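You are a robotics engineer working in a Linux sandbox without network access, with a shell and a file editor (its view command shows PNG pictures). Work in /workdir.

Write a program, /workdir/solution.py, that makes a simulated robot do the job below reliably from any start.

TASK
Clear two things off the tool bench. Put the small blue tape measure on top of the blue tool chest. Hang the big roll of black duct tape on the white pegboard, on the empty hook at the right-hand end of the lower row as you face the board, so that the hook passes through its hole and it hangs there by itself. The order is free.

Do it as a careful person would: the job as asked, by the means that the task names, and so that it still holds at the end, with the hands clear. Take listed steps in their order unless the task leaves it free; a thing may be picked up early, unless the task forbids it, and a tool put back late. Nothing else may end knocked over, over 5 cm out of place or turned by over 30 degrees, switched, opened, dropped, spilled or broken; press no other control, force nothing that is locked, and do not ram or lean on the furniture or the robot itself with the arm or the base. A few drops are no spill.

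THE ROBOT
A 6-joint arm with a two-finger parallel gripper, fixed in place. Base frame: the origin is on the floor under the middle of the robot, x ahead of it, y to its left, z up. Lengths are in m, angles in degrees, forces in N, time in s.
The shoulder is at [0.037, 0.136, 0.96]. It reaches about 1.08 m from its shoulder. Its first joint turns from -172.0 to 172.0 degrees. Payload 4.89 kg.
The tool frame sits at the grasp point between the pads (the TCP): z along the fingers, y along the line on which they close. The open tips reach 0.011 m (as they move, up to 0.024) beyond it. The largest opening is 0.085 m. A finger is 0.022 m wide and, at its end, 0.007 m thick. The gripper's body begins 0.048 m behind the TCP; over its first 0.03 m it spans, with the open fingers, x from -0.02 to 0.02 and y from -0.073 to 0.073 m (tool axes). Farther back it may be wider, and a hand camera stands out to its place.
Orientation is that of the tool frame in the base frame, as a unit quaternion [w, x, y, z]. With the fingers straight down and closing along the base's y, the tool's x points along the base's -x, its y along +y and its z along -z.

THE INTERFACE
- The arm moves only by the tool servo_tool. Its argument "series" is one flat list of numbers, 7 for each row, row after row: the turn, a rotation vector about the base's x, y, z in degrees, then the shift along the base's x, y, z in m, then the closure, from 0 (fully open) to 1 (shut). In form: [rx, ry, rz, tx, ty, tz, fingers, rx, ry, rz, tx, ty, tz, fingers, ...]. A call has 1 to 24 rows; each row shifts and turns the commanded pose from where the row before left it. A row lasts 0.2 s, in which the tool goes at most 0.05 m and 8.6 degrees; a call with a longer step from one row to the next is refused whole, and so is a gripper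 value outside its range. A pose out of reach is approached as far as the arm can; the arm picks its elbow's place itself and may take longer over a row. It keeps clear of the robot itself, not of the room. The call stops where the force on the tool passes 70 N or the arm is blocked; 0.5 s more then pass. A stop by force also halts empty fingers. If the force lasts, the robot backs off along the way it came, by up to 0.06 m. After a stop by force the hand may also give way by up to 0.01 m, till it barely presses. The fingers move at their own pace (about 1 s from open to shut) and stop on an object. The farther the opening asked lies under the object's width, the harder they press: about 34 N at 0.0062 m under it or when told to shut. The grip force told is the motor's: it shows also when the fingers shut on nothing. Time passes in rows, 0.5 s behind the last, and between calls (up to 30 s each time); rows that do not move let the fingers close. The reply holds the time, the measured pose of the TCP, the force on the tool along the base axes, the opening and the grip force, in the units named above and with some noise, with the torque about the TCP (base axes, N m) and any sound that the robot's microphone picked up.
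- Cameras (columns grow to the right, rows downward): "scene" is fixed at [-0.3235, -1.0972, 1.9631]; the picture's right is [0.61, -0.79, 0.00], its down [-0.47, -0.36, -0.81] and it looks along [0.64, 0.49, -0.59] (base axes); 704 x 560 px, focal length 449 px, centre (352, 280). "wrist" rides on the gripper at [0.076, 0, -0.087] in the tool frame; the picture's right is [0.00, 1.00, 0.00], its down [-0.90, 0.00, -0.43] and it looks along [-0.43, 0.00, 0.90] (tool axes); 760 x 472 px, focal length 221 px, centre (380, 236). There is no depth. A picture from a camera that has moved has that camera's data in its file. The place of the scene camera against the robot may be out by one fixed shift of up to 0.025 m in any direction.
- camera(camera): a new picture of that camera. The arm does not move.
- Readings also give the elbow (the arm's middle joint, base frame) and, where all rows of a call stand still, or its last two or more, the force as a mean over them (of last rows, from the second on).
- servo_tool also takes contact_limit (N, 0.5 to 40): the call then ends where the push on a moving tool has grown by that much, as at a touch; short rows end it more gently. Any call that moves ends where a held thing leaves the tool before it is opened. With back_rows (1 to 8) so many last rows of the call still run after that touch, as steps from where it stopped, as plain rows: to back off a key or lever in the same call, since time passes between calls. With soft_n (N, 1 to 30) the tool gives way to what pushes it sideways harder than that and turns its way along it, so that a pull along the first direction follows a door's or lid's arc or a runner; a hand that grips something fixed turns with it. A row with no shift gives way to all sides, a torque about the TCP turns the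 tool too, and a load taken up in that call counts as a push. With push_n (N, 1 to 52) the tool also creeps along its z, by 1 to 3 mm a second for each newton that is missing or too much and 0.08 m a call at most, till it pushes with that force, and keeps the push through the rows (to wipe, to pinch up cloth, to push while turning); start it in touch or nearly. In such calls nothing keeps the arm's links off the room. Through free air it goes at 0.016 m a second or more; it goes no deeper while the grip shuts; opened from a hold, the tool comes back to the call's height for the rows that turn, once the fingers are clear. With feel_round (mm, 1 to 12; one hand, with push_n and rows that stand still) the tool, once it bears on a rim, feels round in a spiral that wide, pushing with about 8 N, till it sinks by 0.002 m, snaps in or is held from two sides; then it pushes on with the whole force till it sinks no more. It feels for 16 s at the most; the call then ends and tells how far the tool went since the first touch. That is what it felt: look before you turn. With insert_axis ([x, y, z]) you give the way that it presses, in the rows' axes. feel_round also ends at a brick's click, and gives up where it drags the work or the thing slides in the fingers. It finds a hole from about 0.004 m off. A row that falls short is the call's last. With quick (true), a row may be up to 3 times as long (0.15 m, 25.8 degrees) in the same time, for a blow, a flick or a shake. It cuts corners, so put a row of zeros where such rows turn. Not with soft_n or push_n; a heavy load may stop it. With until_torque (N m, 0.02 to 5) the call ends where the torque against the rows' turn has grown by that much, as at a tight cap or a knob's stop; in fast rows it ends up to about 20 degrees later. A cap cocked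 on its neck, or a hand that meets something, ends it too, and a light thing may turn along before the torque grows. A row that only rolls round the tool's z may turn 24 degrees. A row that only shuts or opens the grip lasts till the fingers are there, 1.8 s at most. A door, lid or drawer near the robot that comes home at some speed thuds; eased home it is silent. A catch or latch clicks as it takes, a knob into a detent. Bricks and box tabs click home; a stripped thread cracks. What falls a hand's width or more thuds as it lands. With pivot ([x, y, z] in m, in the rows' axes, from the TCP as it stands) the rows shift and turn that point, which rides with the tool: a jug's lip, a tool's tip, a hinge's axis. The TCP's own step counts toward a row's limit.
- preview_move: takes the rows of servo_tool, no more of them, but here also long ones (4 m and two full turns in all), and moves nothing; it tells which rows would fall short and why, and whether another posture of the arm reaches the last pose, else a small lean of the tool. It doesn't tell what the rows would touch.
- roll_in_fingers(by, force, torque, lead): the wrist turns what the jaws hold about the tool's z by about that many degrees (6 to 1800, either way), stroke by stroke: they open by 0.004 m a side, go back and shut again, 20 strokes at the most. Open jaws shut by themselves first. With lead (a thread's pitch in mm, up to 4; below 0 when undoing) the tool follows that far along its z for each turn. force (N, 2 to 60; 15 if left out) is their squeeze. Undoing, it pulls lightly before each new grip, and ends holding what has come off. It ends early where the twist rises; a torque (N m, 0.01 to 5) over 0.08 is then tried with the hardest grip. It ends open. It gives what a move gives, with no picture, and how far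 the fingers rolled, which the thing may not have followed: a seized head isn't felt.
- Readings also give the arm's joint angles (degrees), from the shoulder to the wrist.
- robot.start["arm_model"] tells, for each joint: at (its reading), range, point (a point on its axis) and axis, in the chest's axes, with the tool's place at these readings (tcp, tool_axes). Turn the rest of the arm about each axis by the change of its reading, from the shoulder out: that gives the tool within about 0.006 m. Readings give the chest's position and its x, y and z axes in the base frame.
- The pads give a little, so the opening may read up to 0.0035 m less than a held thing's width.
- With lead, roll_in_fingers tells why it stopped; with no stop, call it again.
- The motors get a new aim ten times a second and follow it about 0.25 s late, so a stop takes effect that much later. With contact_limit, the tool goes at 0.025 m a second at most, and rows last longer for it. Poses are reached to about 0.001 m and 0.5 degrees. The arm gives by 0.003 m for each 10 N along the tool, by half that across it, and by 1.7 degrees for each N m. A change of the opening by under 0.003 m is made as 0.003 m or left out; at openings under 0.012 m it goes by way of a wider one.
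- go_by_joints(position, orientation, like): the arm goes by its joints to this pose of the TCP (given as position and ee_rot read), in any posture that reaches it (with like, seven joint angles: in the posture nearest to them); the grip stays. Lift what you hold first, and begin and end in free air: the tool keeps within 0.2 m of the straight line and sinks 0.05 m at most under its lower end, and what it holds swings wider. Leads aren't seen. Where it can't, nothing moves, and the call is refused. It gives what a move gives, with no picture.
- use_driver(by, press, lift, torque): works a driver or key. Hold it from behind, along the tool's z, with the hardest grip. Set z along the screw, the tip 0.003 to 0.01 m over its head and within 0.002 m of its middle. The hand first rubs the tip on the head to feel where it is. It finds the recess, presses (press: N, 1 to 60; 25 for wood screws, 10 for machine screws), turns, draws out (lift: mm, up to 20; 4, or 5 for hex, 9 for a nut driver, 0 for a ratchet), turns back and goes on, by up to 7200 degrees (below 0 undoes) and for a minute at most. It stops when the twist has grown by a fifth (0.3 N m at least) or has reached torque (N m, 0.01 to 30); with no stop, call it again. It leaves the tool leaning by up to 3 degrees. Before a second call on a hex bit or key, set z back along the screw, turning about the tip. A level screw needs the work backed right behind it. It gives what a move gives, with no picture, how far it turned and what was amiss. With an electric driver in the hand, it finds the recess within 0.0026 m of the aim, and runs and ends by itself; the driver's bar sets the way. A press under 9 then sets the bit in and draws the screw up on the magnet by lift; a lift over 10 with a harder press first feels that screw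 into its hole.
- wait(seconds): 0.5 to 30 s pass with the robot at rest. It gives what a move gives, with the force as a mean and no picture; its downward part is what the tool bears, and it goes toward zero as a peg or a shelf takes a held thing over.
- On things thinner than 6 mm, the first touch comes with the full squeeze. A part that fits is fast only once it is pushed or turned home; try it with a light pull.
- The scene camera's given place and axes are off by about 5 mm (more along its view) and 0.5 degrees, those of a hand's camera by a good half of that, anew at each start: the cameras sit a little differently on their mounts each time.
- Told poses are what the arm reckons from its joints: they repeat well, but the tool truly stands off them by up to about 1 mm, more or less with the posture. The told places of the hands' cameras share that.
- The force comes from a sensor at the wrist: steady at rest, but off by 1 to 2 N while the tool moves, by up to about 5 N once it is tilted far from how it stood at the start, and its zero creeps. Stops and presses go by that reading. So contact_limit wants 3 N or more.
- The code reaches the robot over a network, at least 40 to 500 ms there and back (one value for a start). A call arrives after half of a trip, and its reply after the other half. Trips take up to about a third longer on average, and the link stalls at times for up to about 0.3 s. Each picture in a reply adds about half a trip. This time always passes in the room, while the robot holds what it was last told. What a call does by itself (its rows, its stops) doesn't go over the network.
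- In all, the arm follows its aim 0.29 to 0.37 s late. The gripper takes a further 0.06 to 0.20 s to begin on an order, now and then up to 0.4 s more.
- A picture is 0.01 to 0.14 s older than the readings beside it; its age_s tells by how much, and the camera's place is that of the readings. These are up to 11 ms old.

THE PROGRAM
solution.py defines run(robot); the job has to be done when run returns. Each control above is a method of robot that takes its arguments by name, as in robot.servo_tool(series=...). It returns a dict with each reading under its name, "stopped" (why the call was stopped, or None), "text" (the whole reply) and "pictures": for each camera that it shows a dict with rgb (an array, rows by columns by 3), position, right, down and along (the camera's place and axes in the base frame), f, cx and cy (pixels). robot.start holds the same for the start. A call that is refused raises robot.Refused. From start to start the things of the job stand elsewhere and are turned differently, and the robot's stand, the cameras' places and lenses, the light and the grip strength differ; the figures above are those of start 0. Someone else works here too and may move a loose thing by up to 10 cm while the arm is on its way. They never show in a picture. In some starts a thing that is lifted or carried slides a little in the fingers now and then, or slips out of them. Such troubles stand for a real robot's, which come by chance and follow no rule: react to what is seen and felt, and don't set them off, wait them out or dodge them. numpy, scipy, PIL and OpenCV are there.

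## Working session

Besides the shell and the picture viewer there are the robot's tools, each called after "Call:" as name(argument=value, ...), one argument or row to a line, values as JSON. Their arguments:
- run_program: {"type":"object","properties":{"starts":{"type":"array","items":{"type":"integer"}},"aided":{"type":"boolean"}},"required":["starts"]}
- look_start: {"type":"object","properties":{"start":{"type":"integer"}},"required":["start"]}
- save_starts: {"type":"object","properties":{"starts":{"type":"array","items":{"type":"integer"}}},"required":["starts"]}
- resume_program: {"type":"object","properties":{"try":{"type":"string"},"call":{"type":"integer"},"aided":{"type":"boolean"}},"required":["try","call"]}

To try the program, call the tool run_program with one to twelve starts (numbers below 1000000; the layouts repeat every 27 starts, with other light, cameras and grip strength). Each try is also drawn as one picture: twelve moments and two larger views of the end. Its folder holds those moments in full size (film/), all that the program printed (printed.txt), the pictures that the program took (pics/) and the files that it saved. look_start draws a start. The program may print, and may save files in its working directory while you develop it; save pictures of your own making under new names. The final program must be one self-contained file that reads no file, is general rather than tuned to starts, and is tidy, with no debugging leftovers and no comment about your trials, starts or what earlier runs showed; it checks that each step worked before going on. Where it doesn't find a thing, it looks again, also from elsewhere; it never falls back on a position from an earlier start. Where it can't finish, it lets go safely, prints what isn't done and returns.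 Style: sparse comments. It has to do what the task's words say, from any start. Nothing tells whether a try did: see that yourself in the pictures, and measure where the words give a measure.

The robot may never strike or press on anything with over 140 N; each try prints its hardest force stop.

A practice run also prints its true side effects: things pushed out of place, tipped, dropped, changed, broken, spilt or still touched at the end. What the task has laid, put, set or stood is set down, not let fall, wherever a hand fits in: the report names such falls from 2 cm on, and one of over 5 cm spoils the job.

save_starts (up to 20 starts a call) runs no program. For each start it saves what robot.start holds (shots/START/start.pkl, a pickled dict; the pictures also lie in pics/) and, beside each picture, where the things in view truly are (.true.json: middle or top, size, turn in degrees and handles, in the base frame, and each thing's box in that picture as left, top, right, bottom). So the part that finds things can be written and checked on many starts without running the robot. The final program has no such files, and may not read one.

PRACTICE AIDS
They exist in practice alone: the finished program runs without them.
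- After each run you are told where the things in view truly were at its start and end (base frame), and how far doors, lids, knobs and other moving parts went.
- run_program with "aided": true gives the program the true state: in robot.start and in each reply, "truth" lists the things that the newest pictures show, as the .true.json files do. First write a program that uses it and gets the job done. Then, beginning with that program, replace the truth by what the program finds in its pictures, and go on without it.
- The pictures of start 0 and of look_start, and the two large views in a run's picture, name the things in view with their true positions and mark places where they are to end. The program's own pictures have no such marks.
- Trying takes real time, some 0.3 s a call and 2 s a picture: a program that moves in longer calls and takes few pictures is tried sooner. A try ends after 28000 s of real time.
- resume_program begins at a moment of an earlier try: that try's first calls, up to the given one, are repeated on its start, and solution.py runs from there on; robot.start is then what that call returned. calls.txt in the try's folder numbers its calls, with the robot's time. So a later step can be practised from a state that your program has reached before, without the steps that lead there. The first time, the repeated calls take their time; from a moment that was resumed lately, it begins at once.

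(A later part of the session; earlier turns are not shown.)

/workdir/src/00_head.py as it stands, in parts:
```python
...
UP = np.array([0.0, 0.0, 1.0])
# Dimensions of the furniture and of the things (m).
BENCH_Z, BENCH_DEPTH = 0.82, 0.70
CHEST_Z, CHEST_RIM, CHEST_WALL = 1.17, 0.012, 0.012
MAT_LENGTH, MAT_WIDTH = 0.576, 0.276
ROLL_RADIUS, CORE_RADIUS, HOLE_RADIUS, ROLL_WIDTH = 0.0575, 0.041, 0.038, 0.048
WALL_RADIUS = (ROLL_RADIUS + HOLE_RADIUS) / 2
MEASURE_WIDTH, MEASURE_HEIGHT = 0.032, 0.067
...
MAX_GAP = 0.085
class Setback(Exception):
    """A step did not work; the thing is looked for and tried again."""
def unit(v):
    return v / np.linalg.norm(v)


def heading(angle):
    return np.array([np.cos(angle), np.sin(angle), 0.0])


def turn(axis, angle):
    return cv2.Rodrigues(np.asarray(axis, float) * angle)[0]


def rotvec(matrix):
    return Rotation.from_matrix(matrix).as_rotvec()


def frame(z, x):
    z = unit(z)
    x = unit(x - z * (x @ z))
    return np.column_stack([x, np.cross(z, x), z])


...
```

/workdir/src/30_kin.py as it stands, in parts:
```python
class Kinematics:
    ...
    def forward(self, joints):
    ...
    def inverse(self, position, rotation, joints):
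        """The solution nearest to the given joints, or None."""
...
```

View /workdir/viz/a.png

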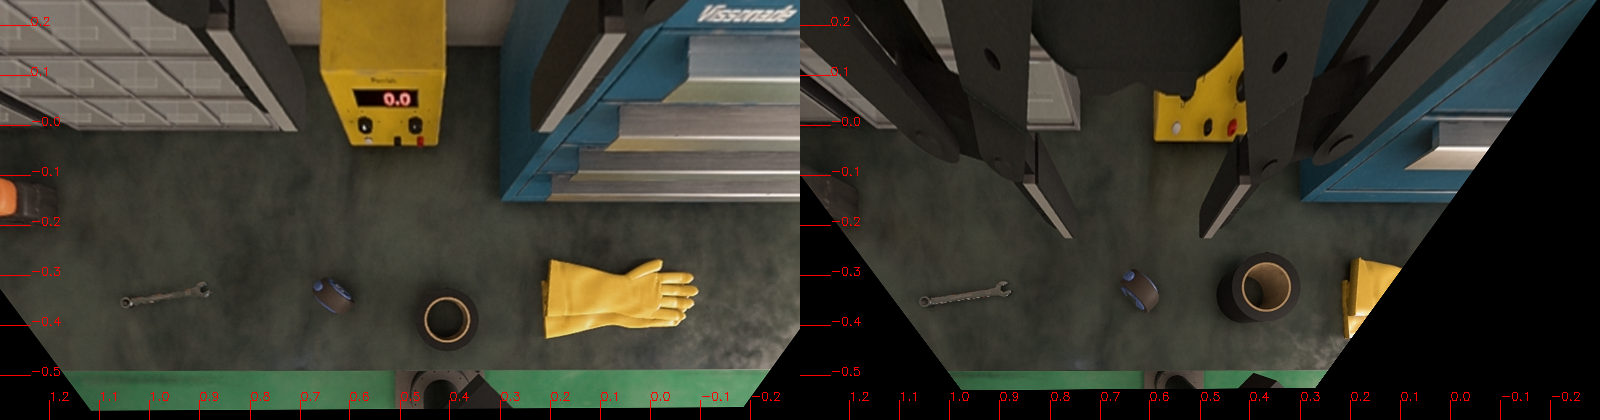

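```bash
cd /workdir; python3 - <<'E'
import re
s=open('src/00_head.py').read()
s=s.replace("WALL_RADIUS = (ROLL_RADIUS + HOLE_RADIUS) / 2","ROLL_GRIP = 0.0212\nGRIP_RADIUS = ROLL_RADIUS - ROLL_GRIP / 2")
s=s.replace("BENCH_Z, BENCH_DEPTH = 0.82, 0.70","BENCH_Z = 0.82")
open('src/00_head.py','w').write(s)
E
cat > src/10_view.py <<'E'
class View:
    """A picture with its camera."""

    def __init__(self, picture, on_hand):
        self.rgb = np.asarray(picture["rgb"], np.float32)
        self.eye = np.array(picture["position"], float)
        self.axes = np.array([unit(np.array(picture[k], float)) for k in ("right", "down", "along")])
        self.focal, self.middle = picture["f"], np.array([picture["cx"], picture["cy"]], float)
        self.bright = np.log(self.rgb.mean(2) + 8)
        rows, cols = np.indices(self.bright.shape)
        below = rows - self.middle[1] - 0.14 * self.focal
        hand = (below > 0) & (np.abs(cols - self.middle[0]) < 0.5 * self.focal + 1.6 * below)
        self.clear = (~(hand & on_hand)).astype(np.float32)

    def project(self, points):
        local = (points - self.eye) @ self.axes.T
        pixels = self.middle + self.focal * local[..., :2] / np.maximum(local[..., 2:], 1e-3)
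        return np.where(local[..., 2:] > 0.01, pixels, -1e4)

    def rays(self, pixels):
        flat = (pixels - self.middle) / self.focal
        return flat @ self.axes[:2] + self.axes[2]

    def on_plane(self, pixels, point, normal):
        rays = self.rays(pixels)
        return self.eye + rays * (((point - self.eye) @ normal) / (rays @ normal))[..., None]

    def sample(self, image, points):
        """The image's values at a 2-D grid of points in space; 0 outside the picture."""
        pixels = np.clip(self.project(points), -1e4, 1e4).astype(np.float32)
        return cv2.remap(image, pixels, None, cv2.INTER_LINEAR)


E
cat > src/20_room.py <<'E'
class Room:
    """Axes at the middle of the chest's top: toward the wall, to the left, up from the floor."""

    def __init__(self, chest, inward):
        self.origin = chest * [1, 1, 0]
        self.inward, self.left = inward, np.cross(UP, inward)
        self.axes = np.array([self.inward, self.left, UP])
        self.down = frame(-UP, -inward)
        self.facing = frame(inward, -self.left)
        self.home = self.point(-0.30, 0.48, CHEST_Z + 0.11)
        self.loose = {}

    def point(self, inward, left, z):
        return self.origin + np.array([inward, left, z]) @ self.axes

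    def local(self, points):
        return (points - self.origin) @ self.axes.T

    def on_chest(self, point, border=0.0):
        inward, left, z = self.local(point)
        return z > CHEST_Z and abs(inward) < MAT_WIDTH / 2 - border and abs(left) < MAT_LENGTH / 2 - border

    def clearance(self, spheres):
        """Least distance from spheres (x, y, z, radius) to the chest, the wall's fittings and loose things."""
        half = MAT_LENGTH / 2 + CHEST_WALL
        boxes = [[(-MAT_WIDTH / 2 - 0.035, -half, 0), (1, half, CHEST_Z + CHEST_RIM)],
                 [(-0.06, half, 0), (1, 3, BENCH_Z + 0.3)],
                 [(0.09, -3, 0), (1, 3, 3)]]
        for centre, size in self.loose.values():
            boxes.append([self.local(centre) - size, self.local(centre) + size])
        low, high = np.array(boxes).transpose(1, 0, 2)
        centres = self.local(spheres[:, :3])[:, None]
        outside = np.maximum(low - centres, centres - high)
        distance = np.linalg.norm(np.maximum(outside, 0), axis=2) + np.minimum(outside.max(2), 0)
        return (distance - spheres[:, 3:]).min()


E
cat > src/40_arm.py <<'E'
def pose_between(start, end, spin, share):
    (p0, r0), (p1, r1) = start, end
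    return p0 + share * (p1 - p0), turn(rotvec(r1 @ r0.T), share) @ r0 @ turn(UP, share * spin)


class Arm:
    def __init__(self, robot):
        self.robot, self.kinematics = robot, Kinematics(robot.start)
        self.room = None
        self.closure = 0.0
        self.held = None
        self.read(robot.start)

    def read(self, reply):
        w, x, y, z = reply["ee_rot"]
        self.position = np.array(reply["position"], float)
        self.rotation = Rotation.from_quat([x, y, z, w]).as_matrix()
        self.joints = np.radians(reply["joint angles"])[self.kinematics.used]
        self.gap = reply["finger_gap"]

    @property
    def pose(self):
        return self.position, self.rotation

    def look(self, camera="wrist"):
        return View(self.robot.camera(camera=camera)["pictures"][camera], camera == "wrist")

    def spheres(self, joints):
        tcp, tool, points, _ = self.kinematics.forward(joints)
        side = MAX_GAP * (1 - self.closure) / 2
        hand = [(0, 0, z, 0.047) for z in (-0.1, -0.15, -0.2, -0.26)] + [(0.076, 0, -0.1, 0.03)]
        for s in (-1, 1):
            hand += [(0, s * (side + 0.006), 0.005, 0.012), (0, s * (side + 0.01), -0.025, 0.018),
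                     (0, s * 0.05, -0.065, 0.025)]
        hand = np.array(hand + ([self.held.sphere] if self.held else []))
        links = [points[4], points[3], (3 * points[3] + points[2]) / 4, (points[3] + points[2]) / 2]
        return np.vstack([np.c_[tcp + hand[:, :3] @ tool.T, hand[:, 3]], np.c_[links, np.full(4, 0.065)]])

    def trace(self, start, end, joints):
        """Joints along a straight move and the extra roll that keeps the wrist in range, or None."""
        count = 2 + int(max(np.linalg.norm(end[0] - start[0]) / 0.05,
                            np.linalg.norm(rotvec(end[1] @ start[1].T)) / 0.3))
        path = [joints]
        for share in np.linspace(0, 1, count)[1:]:
            path.append(self.kinematics.inverse(*pose_between(start, end, 0, share), path[-1]))
            if path[-1] is None:
                return None
        path = np.array(path)
        spin = -2 * np.pi * np.round(path[-1, 5] / (2 * np.pi))
        path[:, 5] += np.linspace(0, spin, count)
        return (path, spin) if min(map(self.kinematics.margin, path[1:])) > 0.03 else None

    def rate(self, poses, start=None, joints=None):
        """(clearance on the way, joints at the end) for straight moves through the poses, or None."""
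        start, joints = start or self.pose, self.joints if joints is None else joints
        least = 1.0
        for end in poses:
            traced = self.trace(start, end, joints)
            if traced is None:
                return None
            least = min(least, *(self.room.clearance(self.spheres(q)) for q in traced[0][1:]))
            start, joints = end, traced[0][-1]
        return least, joints

    def solve(self, poses):
        """Joints at each of the poses when they are taken in turn, coming from over the bench, or None."""
        start, joints, found = self.pose, self.joints, []
        for end in [(self.room.home, self.room.down), *poses]:
            traced = self.trace(start, end, joints)
            if traced is None:
                return None
            start, joints = end, traced[0][-1]
            found.append(joints)
        return found[1:]

    def send(self, rows, **options):
        """Runs rows of turn and shift; True if they ended at a touch."""
        for first in range(0, len(rows), 24):
            series = [float(v) for row in rows[first:first + 24] for v in (*row, self.closure)]
            reply = self.robot.servo_tool(series=series, **options)
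            self.read(reply)
            stop = reply["stopped"] or ""
            if self.held and (self.gap < self.held.width / 2 or "left the tool" in stop):
                self.held = None
                raise Setback("it slipped out of the fingers")
            if "as much as was asked" in stop:
                return True
            if stop:
                raise Setback(stop)
        return False

    def move(self, position, rotation=None, speed=0.2, **options):
        end = position, self.rotation if rotation is None else rotation
        traced = self.trace(self.pose, end, self.joints)
        spin = traced[1] if traced else 0.0
        angle = np.linalg.norm(rotvec(end[1] @ self.rotation.T)) + abs(spin)
        count = int(np.ceil(max(np.linalg.norm(position - self.position) / 0.2, angle / 0.72) / speed) + 0.5)
        weights = [0.25, 0.5, 0.75] + [1] * (count - 3) + [0.75, 0.5, 0.25] if count > 2 else [1] * max(count, 1)
        poses = [pose_between(self.pose, end, spin, s) for s in np.cumsum([0] + weights) / sum(weights)]
        rows = [(*np.degrees(rotvec(r1 @ r0.T)), *(p1 - p0)) for (p0, r0), (p1, r1) in zip(poses, poses[1:])]
        return self.send(rows, **options)

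    def feel(self, position, rotation=None, limit=6, speed=0.025):
        """Moves slowly; True if it touched something on the way."""
        return self.move(position, rotation, speed, contact_limit=limit)

    def travel(self, position, rotation):
        """Goes there by the shortest route that keeps clear of the room."""
        height = self.room.home[2]
        rise, over = ((p + UP * max(0, height - p[2]), r) for p, r in (self.pose, (position, rotation)))
        home = self.room.home, self.room.down
        best = None
        for via in ([], [over], [rise], [home], [rise, over], [home, over], [rise, home], [rise, home, over]):
            route = via + [(position, rotation)]
            rated = self.rate(route)
            if rated is None:
                continue
            if best is None or rated[0] > best[0] + 0.003:
                best = rated[0], route
            if best[0] > min(0.03, self.room.clearance(self.spheres(rated[1])) - 0.003):
                break
        if best is None or best[0] < -0.01:
            raise Setback("no clear way to the next pose")
        for pose in best[1]:
            self.move(*pose, speed=0.15 if self.held else 0.2)
        if np.linalg.norm(self.position - position) > 0.01:
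            raise Setback("the arm fell short")

    def open(self, gap=MAX_GAP):
        self.held = None
        self.closure = 1 - gap / MAX_GAP
        self.send([(0,) * 6])

    def grasp(self, load):
        self.closure = 1.0
        self.send([(0,) * 6] * 2)
        if abs(self.gap - load.width) > load.slack:
            raise Setback(f"the fingers closed to {self.gap:.3f} m instead of {load.width:.3f} m")
        self.held = load


@dataclass
class Load:
    width: float
    slack: float
    sphere: tuple


E
cat > dev/aided_tail.py <<'E'

import pickle
LOG=[];TR={}
class Spy:
    def __init__(s,robot):
        s.robot=robot;s.start=robot.start;s.last=robot.start;TR.update({t['name']:t for t in robot.start.get('truth',[])})
    def servo_tool(s,**kw):
        r=s.robot.servo_tool(**kw);s.last=r
        print(r['time_s'],r['position'],'F',r['contact_force'],'gap',r['finger_gap'],r['joint angles'],(r['stopped'] or '')[:70],r.get('heard',''),r.get('fell short',''))
        return r
    def camera(s,camera):
        r=s.robot.camera(camera=camera);TR.update({t['name']:t for t in r.get('truth',[])})
        return r
    def __getattr__(s,k): return getattr(s.robot,k)

def run(robot):
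    spy=Spy(robot);arm=Arm(spy)
    def shot(name):
        pic=spy.camera('wrist')['pictures']['wrist']
        LOG.append((name,pic,dict(TR),arm.position,arm.rotation,arm.gap))
        print('shot',name,[(k,TR[k]['centre'],TR[k]['yaw'],TR[k]['tilt']) for k in('duct tape','tape measure') if k in TR])
    try: job(arm,shot)
    finally: pickle.dump(LOG,open('log.pkl','wb'))

def job(arm,shot):
    ch=TR['tool chest top'];n=heading(np.radians(ch['yaw']+90))
    room=arm.room=Room(np.array(ch['top']),n);l=room.left
    plate=np.array(TR['bottom right pegboard hook']['top'])+0.0566*n+0.004*UP
    arm.travel(room.home,room.down);shot('over')
    arm.travel(room.point(-.25,.28,1.42),frame(n*.45-UP,-n));shot('chest')
    level=frame(n,-UP)
    arm.travel(room.point(-.2,.46,1.58),level);shot('far0')
    arm.travel(room.point(-.2,.31,1.58),level);shot('far1')
    arm.travel(plate-.2*n+.0*l+.03*UP,room.facing);shot('near0')
    arm.travel(plate-.17*n+.09*l-.06*UP,room.facing);shot('near1')
    arm.travel(plate-.17*n-.0*l-.06*UP,room.facing);shot('near2')
    far=np.linalg.norm(plate[:2]-[.06,0])>.97
    depth=.002 if far else .014
    for attempt in range(5):
      try:
        arm.open(.05)
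        arm.travel(room.home,room.down);shot('over')
        for h in(.14,.07,.07):
            c=np.array(TR['duct tape']['centre'])
            arm.travel(c+GRIP_RADIUS*l+h*UP,room.down);shot('roll')
        c=np.array(TR['duct tape']['centre'])
        g=c+GRIP_RADIUS*l+(.024-depth)*UP
        if arm.feel(g): raise Setback('touch')
        shot('rollat')
        arm.grasp(Load(ROLL_GRIP,.005,(0,-GRIP_RADIUS,.01,.062)))
        arm.move(g+.1*UP,speed=.1);shot('held')
        arm.travel(room.home,room.down)
        z=0.0127+.0036+(.005 if far else .012)-HOLE_RADIUS-GRIP_RADIUS
        at=lambda front,z: plate-(front-depth)*n+z*UP
        arm.travel(at(.17,z),room.facing);shot('held')
        print('in',arm.feel(at(.089 if far else .074,z)));shot('heldin')
        print('down',arm.feel(at(.080 if far else .072,-.005+.0036+.004-HOLE_RADIUS-GRIP_RADIUS)))
        print('down',arm.feel(arm.position-.012*UP,limit=4,speed=.006));shot('heldon')
        arm.open(.04);shot('released')
        arm.move(arm.position-.11*n,speed=.06);shot('hung')
        arm.open();arm.travel(plate-.2*n-.04*UP,room.facing);shot('hung')
        break
      except Setback as e: print('SETBACK',e);arm.open();arm.move(arm.position+.03*UP)
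    for attempt in range(5):
      try:
        arm.open()
        arm.travel(room.home,room.down);shot('over')
        c=np.array(TR['tape measure']['centre'])
        arm.travel(c+.15*UP+.07*l-0.03*n,room.down);shot('tm')
        arm.travel(c+.15*UP-.0*l-0.03*n,room.down);shot('tm')
        t=TR['tape measure'];c=np.array(t['centre']);e=heading(np.radians(t['yaw']))
        opts=[]
        for s,tilt in product((1,-1),(20,10,0,-10,-20)):
            a=np.radians(tilt);R=frame(-UP*np.cos(a)-s*e*np.sin(a),s*e)
            q=arm.solve([(c-.08*R[:,2],R),(c,R)])
            if q is None: continue
            opts.append((min(.04,room.clearance(arm.spheres(q[1])))*20+min(.35,*map(arm.kinematics.margin,q))*3+abs(tilt)*.01+.1*(tilt>0)-.05*(s*e@n),s,tilt,R))
        print([(round(o[0],2),o[1],o[2]) for o in opts])
        _,s,tilt,R=max(opts,key=lambda o:o[0])
        arm.travel(c-.08*R[:,2],R);shot('tm')
        if np.linalg.norm(c-TR['tape measure']['centre'])>.005: raise Setback('moved')
        if arm.feel(c): raise Setback('touch')
        shot('tmat')
        arm.grasp(Load(.032,.005,(0,0,0,.045)))
        arm.move(c+.1*UP,speed=.1);shot('tmheld')
        opts=[]
        for back,ang in product((.0,.05,.1,.15,.18,.21),range(-180,180,20)):
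            spot=room.point(-back*.4,back,CHEST_Z+.0335)
            R2=turn(UP,np.radians(ang))@R
            q=arm.solve([(spot+.05*UP,R2),(spot,R2)])
            if q is None: continue
            opts.append((min(.4,*map(arm.kinematics.margin,q))*3-abs(back-.12)*3-abs(q[0][5])*.05,back,ang,spot,R2))
        _,back,ang,spot,R2=max(opts,key=lambda o:o[0]);print('spot',back,ang)
        arm.travel(room.home,R2)
        arm.travel(spot+.05*UP,R2);shot('tmheld')
        print('down',arm.feel(spot+.006*UP))
        print('down',arm.feel(spot-.012*UP,limit=4,speed=.008));shot('tmon')
        arm.open()
        arm.move(arm.position-.08*R2[:,2],speed=.08);shot('tmleft')
        break
      except Setback as e: print('SETBACK',e);arm.open();arm.move(arm.position+.03*UP)
E
cat src/*.py dev/aided_tail.py > solution.py; python3 -c "import ast;ast.parse(open('solution.py').read())"
```

```text
(no output)
```

Call:
run_program(
  starts=[0,24],
  aided=true,
)

```text
start 0: the program ran to its end; ended at 204 s after 122 calls; force stops 0; side effects: duct tape was dropped, not set down; picture: runs/006_start0/film.png
truly, at the start (base frame, m): tape measure middle [0.501, -0.129, 0.853], turned 1.0 degrees; tool chest top top [0.301, -0.81, 1.17], turned -135.0 degrees; duct tape middle [0.318, -0.247, 0.844], turned 45.0 degrees; bottom right pegboard hook top [0.603, -0.7, 1.603], turned -135.0 degrees
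truly, at the end (base frame, m): tape measure middle [0.343, -0.711, 1.203], turned -79.0 degrees; tool chest top top [0.301, -0.81, 1.17], turned -135.0 degrees; duct tape middle [0.324, -0.38, 0.844], turned -133.0 degrees; bottom right pegboard hook top [0.603, -0.7, 1.603], turned -135.0 degrees; top tool chest drawer middle [0.248, -0.757, 1.1], slid to 0.0 (shut 0.0, open 0.215); second tool chest drawer middle [0.248, -0.757, 1.031], slid to 0.0 (shut 0.0, open 0.215); third tool chest drawer middle [0.248, -0.757, 0.961], slid to 0.0 (shut 0.0, open 0.215); bottom tool chest drawer middle [0.246, -0.755, 0.879], slid to 0.0 (shut 0.0, open 0.215)
truly, parts that move: battery charger amps knob turns from 0 (shut) to 270 (open) degrees: 0 at the start, 0 to 0 on the way, 0 at the end; battery charger volts knob turns from 0 (shut) to 270 (open) degrees: 0 at the start, 0 to 0 on the way, 0 at the end; battery charger power button slides from 0 (shut) to 2 (open) mm: -0 at the start, -0 to -0 on the way, -0 at the end; second right seal cabinet drawer slides from 0 (shut) to 125 (open) mm: 0 at the start, 0 to 0 on the way, 0 at the end; third right seal cabinet drawer slides from 0 (shut) to 125 (open) mm: 0 at the start, 0 to 0 on the way, 0 at the end; top right seal cabinet drawer slides from 0 (shut) to 125 (open) mm: 0 at the start, 0 to 0 on the way, 0 at the end; bottom right seal cabinet drawer slides from 0 (shut) to 125 (open) mm: 0 at the start, 0 to 0 on the way, 0 at the end; third tool chest drawer slides from 0 (shut) to 215 (open) mm: 0 at the start, 0 to 0 on the way, 0 at the end
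 89.8, 21.1]   
shot tm [('duct tape', [0.324, -0.38, 0.844], -133.0, 180), ('tape measure', [0.501, -0.129, 0.853], 1.0, 1)]
167.2 [0.4798, -0.1081, 1.0039] F [-0.3, 0.2, 0.0] gap 0.0848 [-32.7, -7.6, 0.0, 117.8, 110.2, 89.6, 12.5]   
shot tm [('duct tape', [0.324, -0.38, 0.844], -133.0, 180), ('tape measure', [0.501, -0.129, 0.853], 1.0, 1)]
[(np.float64(2.12), 1, 20), (np.float64(2.02), 1, 10), (np.float64(1.82), 1, 0), (np.float64(1.92), 1, -10), (np.float64(2.02), 1, -20), (np.float64(2.18), -1, 20), (np.float64(2.08), -1, 10), (np.float64(1.88), -1, 0), (np.float64(1.98), -1, -10), (np.float64(2.08), -1, -20)]
170.6 [0.4734, -0.1299, 0.9285] F [-0.8, -0.2, -0.2] gap 0.0848 [-43.5, -9.6, 0.0, 139.2, 144.7, 76.4, -42.7]   
shot tm [('duct tape', [0.324, -0.38, 0.844], -133.0, 180), ('tape measure', [0.501, -0.129, 0.853], 1.0, 1)]
175.9 [0.5007, -0.1286, 0.8533] F [-0.3, -0.2, 0.3] gap 0.0848 [-40.3, 6.2, 0.0, 141.0, 163.0, 77.3, -39.5]   
shot tmat [('duct tape', [0.324, -0.38, 0.844], -133.0, 180), ('tape measure', [0.501, -0.129, 0.853], 1.0, 1)]
178.6 [0.5007, -0.1286, 0.8533] F [0.0, 0.2, 0.3] gap 0.0332 [-40.4, 6.2, 0.0, 141.0, 162.9, 77.2, -39.6]   
181.1 [0.5007, -0.1285, 0.9534] F [-0.8, -0.2, -3.0] gap 0.0332 [-40.3, -8.2, 0.0, 133.7, 141.3, 77.3, -39.5]   
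shot tmheld [('duct tape', [0.324, -0.38, 0.844], -133.0, 180), ('tape measure', [0.501, -0.128, 0.954], 1.0, 0)]
spot 0.1 -80
187.1 [0.4281, -0.2587, 1.2792] F [0.3, 0.3, -2.9] gap 0.0328 [-46.7, -14.1, 0.0, 88.7, 92.0, 100.5, 30.7]   
191.8 [0.3436, -0.7116, 1.2535] F [0.7, 1.1, -2.6] gap 0.0328 [-78.3, 28.4, 0.0, 44.9, 93.3, 90.0, 0.6]   
shot tmheld [('duct tape', [0.324, -0.38, 0.844], -133.0, 180), ('tape measure', [0.344, -0.711, 1.254], -79.0, 1)]
195.6 [0.3437, -0.7111, 1.2099] F [0.6, 0.0, -2.5] gap 0.0328 [-78.3, 26.6, 0.0, 54.2, 100.8, 90.0, 0.6]   
down False
198.2 [0.3431, -0.711, 1.2035] F [0.5, 0.4, -1.5] gap 0.0328 [-78.4, 26.3, 0.0, 55.5, 101.9, 90.0, 0.6] stopped in row 10: the force on the tool changed by as much as was ask  
down True
shot tmon [('duct tape', [0.324, -0.38, 0.844], -133.0, 180), ('tape measure', [0.343, -0.711, 1.204], -79.0, 1)]
200.5 [0.3431, -0.7111, 1.203] F [0.2, 0.3, 0.7] gap 0.0852 [-78.4, 26.3, 0.0, 55.6, 102.0, 90.0, 0.6]   
203.2 [0.3381, -0.6843, 1.278] F [0.4, 0.4, -0.1] gap 0.0852 [-78.3, 24.7, 0.0, 46.7, 91.5, 90.0, 0.6]   
shot tmleft [('duct tape', [0.324, -0.38, 0.844], -133.0, 180), ('tape measure', [0.343, -0.711, 1.203], -79.0, 1)]

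start 24: the program ran to its end; ended at 112 s after 66 calls; force stops 0; side effects: none; picture: runs/006_start24/film.png
truly, at the start (base frame, m): tape measure middle [0.58, -0.103, 0.853], turned -127.0 degrees; tool chest top top [0.336, -0.845, 1.17], turned -135.0 degrees; duct tape middle [0.354, -0.283, 0.844], turned 45.0 degrees; bottom right pegboard hook top [0.638, -0.735, 1.603], turned -135.0 degrees
truly, at the end (base frame, m): tape measure middle [0.378, -0.746, 1.203], turned -67.0 degrees; tool chest top top [0.336, -0.845, 1.17], turned -135.0 degrees; duct tape middle [0.639, -0.736, 1.568], turned 152.0 degrees; bottom right pegboard hook top [0.638, -0.735, 1.603], turned -135.0 degrees; top tool chest drawer middle [0.283, -0.792, 1.1], slid to 0.0 (shut 0.0, open 0.215); second tool chest drawer middle [0.283, -0.792, 1.031], slid to 0.0 (shut 0.0, open 0.215); third tool chest drawer middle [0.283, -0.792, 0.961], slid to 0.0 (shut 0.0, open 0.215); bottom tool chest drawer middle [0.281, -0.79, 0.879], slid to 0.0 (shut 0.0, open 0.215)
truly, parts that move: battery charger amps knob turns from 0 (shut) to 270 (open) degrees: 0 at the start, 0 to 0 on the way, 0 at the end; battery charger volts knob turns from 0 (shut) to 270 (open) degrees: 0 at the start, 0 to 0 on the way, 0 at the end; second right seal cabinet drawer slides from 0 (shut) to 125 (open) mm: 0 at the start, 0 to 0 on the way, 0 at the end; battery charger power button slides from 0 (shut) to 2 (open) mm: -0 at the start, -0 to -0 on the way, -0 at the end; third right seal cabinet drawer slides from 0 (shut) to 125 (open) mm: 0 at the start, 0 to 0 on the way, 0 at the end; bottom right seal cabinet drawer slides from 0 (shut) to 125 (open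) mm: 0 at the start, 0 to 0 on the way, 0 at the end; top right seal cabinet drawer slides from 0 (shut) to 125 (open) mm: 0 at the start, 0 to 0 on the way, 0 at the end; top tool chest drawer slides from 0 (shut) to 215 (open) mm: 0 at the start, 0 to 0 on the way, 0 at the end
.2, 27.8]   
shot tm [('duct tape', [0.639, -0.736, 1.568], 152.0, 87), ('tape measure', [0.58, -0.103, 0.853], -127.0, 1)]
77.5 [0.5584, -0.0814, 1.0032] F [-0.1, 0.3, -0.7] gap 0.0847 [-24.8, 2.6, 0.0, 108.4, 111.2, 89.7, 20.3]   
shot tm [('duct tape', [0.639, -0.736, 1.568], 152.0, 87), ('tape measure', [0.58, -0.103, 0.853], -127.0, 1)]
[(np.float64(2.14), 1, 20), (np.float64(2.04), 1, 10), (np.float64(1.84), 1, 0), (np.float64(1.94), 1, -10), (np.float64(2.04), 1, -20), (np.float64(2.16), -1, 20), (np.float64(2.06), -1, 10), (np.float64(1.86), -1, 0), (np.float64(1.96), -1, -10), (np.float64(2.06), -1, -20)]
81.4 [0.5963, -0.0821, 0.9286] F [0.3, 0.6, 0.5] gap 0.0847 [-15.0, 17.9, 0.0, 101.9, 112.1, 108.0, 113.0]   
shot tm [('duct tape', [0.639, -0.736, 1.568], 152.0, 87), ('tape measure', [0.58, -0.103, 0.853], -127.0, 1)]
86.5 [0.58, -0.1026, 0.8536] F [0.1, 0.4, 0.4] gap 0.0847 [-17.4, 22.3, 0.0, 109.2, 124.7, 108.3, 110.4]   
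shot tmat [('duct tape', [0.639, -0.736, 1.568], 152.0, 87), ('tape measure', [0.58, -0.103, 0.853], -127.0, 1)]
88.8 [0.5801, -0.1026, 0.8537] F [0.7, 0.3, 0.4] gap 0.0328 [-17.4, 22.2, 0.0, 109.3, 124.8, 108.3, 110.4]   
91.1 [0.5799, -0.1025, 0.9533] F [0.0, 0.4, -2.8] gap 0.0328 [-17.3, 14.6, 0.0, 102.4, 109.7, 108.5, 111.0]   
shot tmheld [('duct tape', [0.639, -0.736, 1.568], 152.0, 87), ('tape measure', [0.579, -0.103, 0.953], -127.0, 0)]
spot 0.1 60
97.0 [0.4634, -0.2934, 1.279] F [-0.2, 0.9, -3.8] gap 0.0328 [-48.7, -9.0, 0.0, 85.0, 94.8, 95.9, 17.3]   
101.6 [0.3788, -0.7458, 1.2532] F [0.0, 0.8, -3.4] gap 0.0328 [-77.4, 37.6, 0.0, 29.8, 87.2, 86.7, -10.0]   
shot tmheld [('duct tape', [0.639, -0.736, 1.568], 152.0, 87), ('tape measure', [0.378, -0.746, 1.253], -67.0, 1)]
104.9 [0.3792, -0.7466, 1.21] F [-0.3, 0.3, -3.1] gap 0.0328 [-77.4, 34.7, 0.0, 41.5, 95.9, 86.7, -10.0]   
down False
107.2 [0.3788, -0.7457, 1.2043] F [-0.9, 1.1, -2.0] gap 0.0328 [-77.4, 34.3, 0.0, 42.9, 96.8, 86.7, -10.0] stopped in row 9: the force on the tool changed by as much as was aske  
down True
shot tmon [('duct tape', [0.639, -0.736, 1.568], 152.0, 87), ('tape measure', [0.378, -0.746, 1.204], -67.0, 0)]
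109.1 [0.3789, -0.7457, 1.2041] F [-0.4, 0.4, -0.7] gap 0.0847 [-77.4, 34.3, 0.0, 43.0, 97.0, 86.7, -10.0]   
111.7 [0.3676, -0.7214, 1.279] F [-0.2, 0.6, -0.8] gap 0.0847 [-77.8, 33.7, 0.0, 32.3, 85.8, 86.6, -10.4]   
shot tmleft [('duct tape', [0.639, -0.736, 1.568], 152.0, 87), ('tape measure', [0.378, -0.746, 1.203], -67.0, 1)]
```

```bash
cd /workdir; grep -v "^shot \(roll\|over\|far\|near\|chest\) " runs/006_start0/printed.txt | cut -c1-200 | sed -n 7,100p; echo; sed -n 14,52p runs/006_start24/printed.txt | cut -c1-200
```

```text
17.6 [0.5019, -0.5987, 1.6373] F [2.0, 2.3, 1.8] gap 0.0852 [-72.9, 18.8, 0.0, 44.8, 153.7, 62.2, -89.7]   
shot near0 [('duct tape', [0.318, -0.247, 0.844], 45.0, 0), ('tape measure', [0.501, -0.129, 0.853], 1.0, 1)]
20.3 [0.587, -0.5563, 1.5468] F [1.9, 1.7, 2.3] gap 0.0852 [-62.0, 16.9, 0.0, 61.4, 168.4, 73.2, -90.2]   
shot near1 [('duct tape', [0.318, -0.247, 0.844], 45.0, 0), ('tape measure', [0.501, -0.129, 0.853], 1.0, 1)]
22.8 [0.5227, -0.6198, 1.5469] F [2.5, 1.6, 1.9] gap 0.0852 [-71.6, 18.6, 0.0, 59.1, 167.7, 63.0, -90.2]   
shot near2 [('duct tape', [0.318, -0.247, 0.844], 45.0, 0), ('tape measure', [0.501, -0.129, 0.853], 1.0, 1)]
24.9 [0.5226, -0.6198, 1.547] F [2.4, 1.7, 1.8] gap 0.0504 [-71.6, 18.6, 0.0, 59.1, 167.8, 63.1, -90.2]   
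29.4 [0.4286, -0.2582, 1.2805] F [-0.6, -0.4, 0.2] gap 0.0504 [-52.4, -5.1, 0.0, 74.3, 69.3, 89.9, -7.3]   
33.0 [0.3512, -0.2142, 0.9833] F [-0.4, 0.1, 0.2] gap 0.0504 [-58.2, -18.0, 0.0, 128.8, 110.8, 89.9, -13.2]   
34.7 [0.351, -0.2138, 0.9139] F [-0.7, -0.3, 0.7] gap 0.0504 [-58.2, -12.1, 0.0, 136.1, 123.7, 89.9, -13.2]   
36.4 [0.3445, -0.2648, 0.9141] F [-0.6, 0.0, -0.2] gap 0.0504 [-63.2, -7.5, 0.0, 132.5, 124.8, 89.9, -18.2]   
40.9 [0.3442, -0.2651, 0.8538] F [-0.7, 0.1, 0.1] gap 0.0504 [-63.2, 0.0, 0.0, 137.4, 137.3, 89.9, -18.2]   
shot rollat [('duct tape', [0.311, -0.298, 0.844], 46.0, 0), ('tape measure', [0.501, -0.129, 0.853], 1.0, 1)]
43.2 [0.3442, -0.265, 0.8539] F [-0.5, 0.5, 1.7] gap 0.0212 [-63.2, 0.0, 0.0, 137.4, 137.3, 89.9, -18.2]   
46.0 [0.3443, -0.264, 0.9539] F [-0.4, 0.1, -2.6] gap 0.0212 [-63.3, -11.3, 0.0, 128.7, 117.2, 89.8, -18.2]   
shot held [('duct tape', [0.311, -0.298, 0.944], 46.0, 0), ('tape measure', [0.501, -0.129, 0.853], 1.0, 1)]
48.3 [0.3732, -0.2628, 1.0662] F [-0.4, 0.3, -0.3] gap 0.0 [-58.9, -13.5, 0.0, 113.1, 99.5, 90.3, -13.9] stopped in row 6: the held thing left the tool; the commanded pose is  thud 
SETBACK it slipped out of the fingers
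50.6 [0.3732, -0.2628, 1.0662] F [-0.5, 0.2, 0.0] gap 0.0852 [-59.0, -13.5, 0.0, 113.0, 99.3, 90.2, -13.9]   
51.7 [0.3734, -0.2625, 1.0957] F [-0.3, -0.1, -1.2] gap 0.0852 [-59.0, -14.1, 0.0, 109.1, 94.9, 90.2, -13.9]   
53.5 [0.3734, -0.2625, 1.0957] F [-0.4, 0.0, -1.2] gap 0.0504 [-59.0, -14.1, 0.0, 109.1, 94.8, 90.2, -13.9]   
56.0 [0.4281, -0.2588, 1.2801] F [-0.2, 0.2, -0.5] gap 0.0504 [-52.3, -4.9, 0.0, 74.1, 69.1, 90.2, -7.3]   
59.5 [0.3523, -0.2705, 0.984] F [-0.7, 0.7, 0.6] gap 0.0504 [-62.4, -11.9, 0.0, 124.5, 112.8, 90.1, -17.4]   
61.2 [0.3524, -0.2708, 0.9141] F [-0.5, 0.4, -0.3] gap 0.0504 [-62.7, -6.2, 0.0, 131.5, 125.4, 89.6, -17.7]   
62.7 [0.3514, -0.2715, 0.9143] F [-0.2, 0.6, -0.1] gap 0.0504 [-62.5, -5.9, 0.0, 131.2, 125.0, 90.2, -17.5]   
67.2 [0.3531, -0.2706, 0.8542] F [-0.5, -0.1, 0.3] gap 0.0504 [-62.2, 1.5, 0.0, 135.8, 137.1, 90.2, -17.2]   
shot rollat [('duct tape', [0.319, -0.304, 0.844], 50.0, 0), ('tape measure', [0.501, -0.129, 0.853], 1.0, 1)]
69.5 [0.3531, -0.2705, 0.8545] F [-0.6, 0.9, 0.9] gap 0.0208 [-62.2, 1.5, 0.0, 135.8, 137.1, 90.2, -17.2]   
72.0 [0.3515, -0.2707, 0.9534] F [-0.1, 0.1, -2.6] gap 0.0208 [-62.6, -9.6, 0.0, 127.4, 117.5, 90.0, -17.5]   
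shot held [('duct tape', [0.318, -0.304, 0.943], 50.0, 0), ('tape measure', [0.501, -0.129, 0.853], 1.0, 1)]
76.5 [0.4289, -0.2587, 1.2802] F [-0.7, 0.3, -2.5] gap 0.0208 [-52.2, -5.0, 0.0, 74.3, 69.5, 90.3, -7.2]   
SETBACK no clear way to the next pose
78.4 [0.4289, -0.2587, 1.2802] F [-0.5, 0.3, -0.4] gap 0.0852 [-52.2, -5.0, 0.0, 74.4, 69.6, 90.3, -7.2]  thud 
79.6 [0.4288, -0.2583, 1.3095] F [-0.1, 0.0, -0.7] gap 0.0852 [-52.2, -3.5, 0.0, 68.3, 65.1, 90.3, -7.2]   
81.3 [0.4288, -0.2583, 1.3096] F [-0.2, 0.2, -0.7] gap 0.0504 [-52.2, -3.5, 0.0, 68.2, 65.0, 90.2, -7.2]   
82.4 [0.4282, -0.2592, 1.2807] F [-0.8, 0.4, 0.3] gap 0.0504 [-52.6, -4.9, 0.0, 74.0, 68.9, 89.7, -7.6]   
85.9 [0.5147, -0.1903, 0.9835] F [-0.4, 0.0, 0.7] gap 0.0504 [-38.5, 2.1, 0.0, 111.9, 114.1, 90.1, 6.6]   
87.7 [0.5137, -0.1911, 0.9139] F [-0.1, 0.2, 0.2] gap 0.0504 [-38.6, 7.1, 0.0, 118.0, 125.2, 90.0, 6.4]   
89.2 [0.5137, -0.1911, 0.9141] F [-0.3, 0.3, 0.3] gap 0.0504 [-38.6, 7.1, 0.0, 118.0, 125.2, 90.0, 6.4]   
93.7 [0.5143, -0.1907, 0.8541] F [-0.2, 0.3, 0.1] gap 0.0504 [-38.5, 13.2, 0.0, 121.9, 135.2, 90.0, 6.5]   
shot rollat [('duct tape', [0.481, -0.224, 0.844], -138.0, 180), ('tape measure', [0.501, -0.129, 0.853], 1.0, 1)]
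96.0 [0.5143, -0.1907, 0.8542] F [-0.6, 0.5, 2.0] gap 0.0212 [-38.5, 13.2, 0.0, 121.9, 135.2, 90.0, 6.6]   
98.5 [0.5136, -0.1905, 0.9541] F [-0.2, 0.1, -2.6] gap 0.0208 [-38.5, 4.0, 0.0, 114.7, 118.6, 90.1, 6.5]   
shot held [('duct tape', [0.481, -0.224, 0.942], -140.0, 180), ('tape measure', [0.501, -0.129, 0.853], 1.0, 1)]
101.4 [0.4632, -0.2308, 1.1486] F [-0.3, -0.3, -0.1] gap 0.0 [-46.4, -6.4, 0.0, 95.3, 89.1, 90.2, -1.4] stopped in row 9: the held thing left the tool; the commanded pose is  thud 
SETBACK it slipped out of the fingers
103.8 [0.4632, -0.2309, 1.1485] F [-0.6, -0.5, 0.0] gap 0.0848 [-46.4, -6.4, 0.0, 95.2, 88.9, 90.3, -1.3]   
104.9 [0.4631, -0.2307, 1.1788] F [-0.1, -0.2, -0.2] gap 0.0852 [-46.4, -6.2, 0.0, 90.6, 84.6, 90.3, -1.3]   
106.6 [0.4631, -0.2307, 1.1788] F [-0.3, -0.1, -0.4] gap 0.05 [-46.4, -6.1, 0.0, 90.6, 84.5, 90.3, -1.3]   
109.0 [0.4282, -0.2585, 1.2795] F [-0.3, 0.3, -0.3] gap 0.05 [-52.5, -5.2, 0.0, 74.6, 69.6, 89.8, -7.4]   
112.5 [0.4772, -0.2126, 0.9843] F [-0.3, -0.2, 0.6] gap 0.05 [-43.6, -1.3, 0.0, 115.1, 113.8, 90.0, 1.4]   
114.2 [0.4775, -0.213, 0.9142] F [-0.1, -0.1, 0.1] gap 0.05 [-43.7, 4.1, 0.0, 121.4, 125.4, 90.0, 1.4]   
115.7 [0.4775, -0.2129, 0.9143] F [-0.2, 0.0, 0.2] gap 0.05 [-43.7, 4.1, 0.0, 121.4, 125.4, 90.0, 1.4]   
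120.2 [0.4772, -0.2128, 0.8536] F [-0.1, 0.3, 0.7] gap 0.05 [-43.7, 10.4, 0.0, 125.6, 136.0, 90.0, 1.4]   
shot rollat [('duct tape', [0.444, -0.246, 0.844], -152.0, 180), ('tape measure', [0.501, -0.129, 0.853], 1.0, 1)]
122.6 [0.4772, -0.2127, 0.8538] F [-0.9, 1.3, 3.2] gap 0.0188 [-43.6, 10.4, 0.0, 125.6, 136.0, 90.0, 1.5]   
125.3 [0.4773, -0.2123, 0.9537] F [-0.8, 0.0, -2.9] gap 0.0184 [-43.7, 0.7, 0.0, 118.1, 118.8, 89.8, 1.4]   
shot held [('duct tape', [0.445, -0.245, 0.944], -152.0, 180), ('tape measure', [0.501, -0.129, 0.853], 1.0, 1)]
129.6 [0.4278, -0.2582, 1.2805] F [0.0, -0.1, -2.9] gap 0.018 [-52.3, -5.0, 0.0, 74.2, 69.2, 90.1, -7.3]   
SETBACK no clear way to the next pose
131.8 [0.4279, -0.2581, 1.2806] F [-0.4, -0.1, 0.3] gap 0.0852 [-52.3, -5.1, 0.0, 74.3, 69.4, 90.1, -7.2]  thud, thud 
132.9 [0.4279, -0.2579, 1.31] F [-0.4, -0.1, -0.2] gap 0.0852 [-52.3, -3.5, 0.0, 68.2, 64.8, 90.1, -7.2]   
134.6 [0.4279, -0.258, 1.3101] F [-0.2, -0.1, -0.4] gap 0.05 [-52.3, -3.4, 0.0, 68.1, 64.8, 90.1, -7.2]   
135.8 [0.4285, -0.2584, 1.2805] F [-0.6, -0.1, 0.3] gap 0.05 [-52.3, -5.0, 0.0, 74.2, 69.3, 90.1, -7.2]   
139.3 [0.3548, -0.3379, 0.9831] F [-0.4, -0.2, 0.3] gap 0.05 [-66.3, -4.1, 0.0, 118.0, 114.0, 90.0, -21.2]   
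141.0 [0.3551, -0.3387, 0.9145] F [-0.4, 0.1, 0.2] gap 0.05 [-66.2, 1.3, 0.0, 124.3, 125.7, 90.1, -21.2]   
142.5 [0.3552, -0.3372, 0.9138] F [0.0, 0.1, 0.4] gap 0.05 [-66.1, 1.2, 0.0, 124.5, 125.9, 90.1, -21.1]   
146.8 [0.3552, -0.3387, 0.854] F [-0.7, 0.0, 0.5] gap 0.05 [-66.2, 8.0, 0.0, 128.7, 136.8, 90.1, -21.2]   
shot rollat [('duct tape', [0.322, -0.371, 0.844], 65.0, 0), ('tape measure', [0.501, -0.129, 0.853], 1.0, 1)]
149.1 [0.3552, -0.3387, 0.854] F [-0.7, 0.2, 0.4] gap 0.0204 [-66.2, 8.0, 0.0, 128.7, 136.8, 90.1, -21.5]   
151.9 [0.3553, -0.3378, 0.9543] F [-0.5, -0.1, -2.9] gap 0.0204 [-66.3, -2.2, 0.0, 120.9, 118.8, 89.9, -21.6]   
shot held [('duct tape', [0.322, -0.37, 0.944], 66.0, 0), ('tape measure', [0.501, -0.129, 0.853], 1.0, 1)]
156.2 [0.4284, -0.2583, 1.2795] F [-0.6, -0.2, -2.5] gap 0.0184 [-52.4, -4.9, 0.0, 74.2, 69.1, 89.9, -7.3]   
SETBACK no clear way to the next pose
158.3 [0.4284, -0.2582, 1.2798] F [-0.2, -0.2, -0.2] gap 0.0848 [-52.5, -4.9, 0.0, 74.2, 69.1, 89.8, -7.3]  thud 
159.5 [0.428, -0.2581, 1.3096] F [-0.6, 0.5, 0.0] gap 0.0848 [-52.5, -3.3, 0.0, 68.0, 64.5, 89.8, -7.3]   
160.6 [0.428, -0.2582, 1.3097] F [-0.6, 0.4, -0.1] gap 0.0848 [-52.5, -3.3, 0.0, 67.9, 64.5, 89.8, -7.3]   
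161.7 [0.4283, -0.2581, 1.28] F [-0.5, 0.2, 0.5] gap 0.0848 [-52.2, -5.1, 0.0, 74.5, 69.6, 90.3, -7.0]   
165.4 [0.5295, -0.058, 1.0021] F [-0.8, -0.1, 0.1] gap 0.0848 [-23.6, -1.7, 0.0, 112.7, 111.0, 89.8, 21.1]   
shot tm [('duct tape', [0.324, -0.38, 0.844], -133.0, 180), ('tape measure', [0.501, -0.129, 0.853], 1.0, 1)]
167.2 [0.4798, -0.1081, 1.0039] F [-0.3, 0.2, 0.0] gap 0.0848 [-32.7, -7.6, 0.0, 117.8, 110.2, 89.6, 12.5]   
shot tm [('duct tape', [0.324, -0.38, 0.844], -133.0, 180), ('tape measure', [0.501, -0.129, 0.853], 1.0, 1)]
[(np.float64(2.12), 1, 20), (np.float64(2.02), 1, 10), (np.float64(1.82), 1, 0), (np.float64(1.92), 1, -10), (np.float64(2.02), 1, -20), (np.float64(2.18), -1, 20), (np.float64(2.08), -1, 10), (np.flo
170.6 [0.4734, -0.1299, 0.9285] F [-0.8, -0.2, -0.2] gap 0.0848 [-43.5, -9.6, 0.0, 139.2, 144.7, 76.4, -42.7]   
shot tm [('duct tape', [0.324, -0.38, 0.844], -133.0, 180), ('tape measure', [0.501, -0.129, 0.853], 1.0, 1)]
175.9 [0.5007, -0.1286, 0.8533] F [-0.3, -0.2, 0.3] gap 0.0848 [-40.3, 6.2, 0.0, 141.0, 163.0, 77.3, -39.5]   
shot tmat [('duct tape', [0.324, -0.38, 0.844], -133.0, 180), ('tape measure', [0.501, -0.129, 0.853], 1.0, 1)]
178.6 [0.5007, -0.1286, 0.8533] F [0.0, 0.2, 0.3] gap 0.0332 [-40.4, 6.2, 0.0, 141.0, 162.9, 77.2, -39.6]   
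181.1 [0.5007, -0.1285, 0.9534] F [-0.8, -0.2, -3.0] gap 0.0332 [-40.3, -8.2, 0.0, 133.7, 141.3, 77.3, -39.5]   
shot tmheld [('duct tape', [0.324, -0.38, 0.844], -133.0, 180), ('tape measure', [0.501, -0.128, 0.954], 1.0, 0)]
spot 0.1 -80
187.1 [0.4281, -0.2587, 1.2792] F [0.3, 0.3, -2.9] gap 0.0328 [-46.7, -14.1, 0.0, 88.7, 92.0, 100.5, 30.7]   
191.8 [0.3436, -0.7116, 1.2535] F [0.7, 1.1, -2.6] gap 0.0328 [-78.3, 28.4, 0.0, 44.9, 93.3, 90.0, 0.6]   
shot tmheld [('duct tape', [0.324, -0.38, 0.844], -133.0, 180), ('tape measure', [0.344, -0.711, 1.254], -79.0, 1)]

shot near2 [('duct tape', [0.354, -0.283, 0.844], 45.0, 0), ('tape measure', [0.58, -0.103, 0.853], -127.0, 1)]
22.1 [0.5576, -0.6549, 1.5473] F [-3.6, -1.1, -1.9] gap 0.0504 [-69.1, 26.7, 0.0, 47.3, 163.8, 66.2, -90.0]   
26.5 [0.4634, -0.2931, 1.2796] F [0.1, -0.2, -0.1] gap 0.0504 [-51.5, 1.8, 0.0, 67.8, 69.5, 90.1, -6.3]   
shot over [('duct tape', [0.354, -0.283, 0.844], 45.0, 0), ('tape measure', [0.58, -0.103, 0.853], -127.0, 1)]
29.6 [0.3866, -0.2499, 0.9845] F [-0.1, 0.1, -0.2] gap 0.0504 [-56.4, -9.9, 0.0, 122.7, 113.0, 90.0, -11.6]   
shot roll [('duct tape', [0.354, -0.283, 0.844], 45.0, 0), ('tape measure', [0.58, -0.103, 0.853], -127.0, 1)]
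30.9 [0.3874, -0.2494, 0.9144] F [-0.1, -0.2, -0.1] gap 0.0504 [-56.3, -4.1, 0.0, 129.6, 125.6, 90.1, -11.0]   
shot roll [('duct tape', [0.403, -0.299, 0.844], 46.0, 0), ('tape measure', [0.58, -0.103, 0.853], -127.0, 1)]
32.2 [0.4369, -0.2662, 0.9135] F [-0.2, -0.5, -0.7] gap 0.0504 [-52.0, 3.1, 0.0, 122.6, 125.8, 90.2, -7.2]   
shot roll [('duct tape', [0.422, -0.306, 0.844], 46.0, 0), ('tape measure', [0.58, -0.103, 0.853], -127.0, 1)]
35.9 [0.4549, -0.2729, 0.8659] F [0.2, 0.0, 0.1] gap 0.0504 [-50.9, 10.4, 0.0, 123.2, 133.8, 90.1, -6.1]   
shot rollat [('duct tape', [0.422, -0.306, 0.844], 46.0, 0), ('tape measure', [0.58, -0.103, 0.853], -127.0, 1)]
38.0 [0.4548, -0.2729, 0.866] F [-1.6, 1.0, 3.1] gap 0.0211 [-50.9, 10.3, 0.0, 123.3, 133.8, 90.0, -6.1]   
40.6 [0.4549, -0.2732, 0.9662] F [0.5, -0.2, -3.0] gap 0.0211 [-51.0, 1.5, 0.0, 115.4, 117.0, 89.9, -6.2]   
shot held [('duct tape', [0.421, -0.307, 0.944], 46.0, 0), ('tape measure', [0.58, -0.103, 0.853], -127.0, 1)]
44.3 [0.464, -0.2933, 1.2797] F [-0.1, -0.1, -2.6] gap 0.0211 [-51.5, 2.1, 0.0, 67.4, 69.2, 90.1, -6.2]   
49.7 [0.5599, -0.6555, 1.5431] F [-3.5, -0.9, -4.3] gap 0.0211 [-69.1, 26.8, 0.0, 47.7, 164.3, 65.6, -90.7]   
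shot held [('duct tape', [0.575, -0.671, 1.589], -155.0, 90), ('tape measure', [0.58, -0.103, 0.853], -127.0, 1)]
54.6 [0.6165, -0.7136, 1.5436] F [-4.1, -1.1, -4.8] gap 0.0211 [-66.3, 47.1, 0.0, 13.0, 150.0, 68.5, -90.1]   
in False
shot heldin [('duct tape', [0.632, -0.73, 1.59], -171.0, 90), ('tape measure', [0.58, -0.103, 0.853], -127.0, 1)]
57.1 [0.6228, -0.7197, 1.5246] F [-4.1, -0.9, -4.4] gap 0.0211 [-66.0, 46.6, 0.0, 17.2, 153.7, 68.7, -90.1]   
down False
59.1 [0.6228, -0.7187, 1.5227] F [-3.6, -0.5, -1.8] gap 0.0211 [-66.0, 45.9, 0.0, 18.9, 154.7, 68.8, -90.2] stopped in row 7: the force on the tool changed by as much as was aske  
down True
shot heldon [('duct tape', [0.638, -0.734, 1.569], -164.0, 90), ('tape measure', [0.58, -0.103, 0.853], -127.0, 1)]
60.6 [0.6232, -0.7194, 1.5228] F [-4.3, -1.1, -1.8] gap 0.0405 [-66.0, 46.3, 0.0, 18.2, 154.3, 68.8, -90.2]   
shot released [('duct tape', [0.639, -0.736, 1.568], 152.0, 87), ('tape measure', [0.58, -0.103, 0.853], -127.0, 1)]
64.1 [0.5447, -0.6411, 1.5226] F [-4.1, -0.9, -2.0] gap 0.0405 [-70.1, 22.6, 0.0, 57.0, 169.6, 64.6, -90.2]   
shot hung [('duct tape', [0.639, -0.736, 1.568], 152.0, 87), ('tape measure', [0.58, -0.103, 0.853], -127.0, 1)]
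65.8 [0.5447, -0.6412, 1.5225] F [-4.4, -1.2, -2.1] gap 0.0847 [-70.1, 22.6, 0.0, 57.0, 169.6, 64.6, -90.2]   
67.0 [0.5371, -0.6338, 1.5673] F [-4.5, -1.9, -2.5] gap 0.0847 [-70.4, 22.6, 0.0, 50.3, 162.8, 64.8, -90.2]   
shot hung [('duct tape', [0.639, -0.736, 1.568], 152.0, 87), ('tape measure', [0.58, -0.103, 0.853], -127.0, 1)]
68.0 [0.5372, -0.6336, 1.5674] F [-4.3, -1.8, -2.6] gap 0.0847 [-70.4, 22.6, 0.0, 50.4, 162.9, 64.8, -90.2]   
72.4 [0.4629, -0.2933, 1.279] F [0.1, -0.3, -0.9] gap 0.0847 [-51.7, 1.5, 0.0, 68.2, 70.0, 89.9, -7.0]   
shot over [('duct tape', [0.639, -0.736, 1.568], 152.0, 87), ('tape measure', [0.58, -0.103, 0.853], -127.0, 1)]
76.2 [0.6087, -0.0326, 1.003] F [0.4, -0.3, 0.0] gap 0.0847 [-17.4, 8.9, 0.0, 101.2, 109.9, 90.2, 27.8]   
shot tm [('duct tape', [0.639, -0.736, 1.568], 152.0, 87), ('tape measure', [0.58, -0.103, 0.853], -127.0, 1)]
77.5 [0.5584, -0.0814, 1.0032] F [-0.1, 0.3, -0.7] gap 0.0847 [-24.8, 2.6, 0.0, 108.4, 111.2, 89.7, 20.3]   
```

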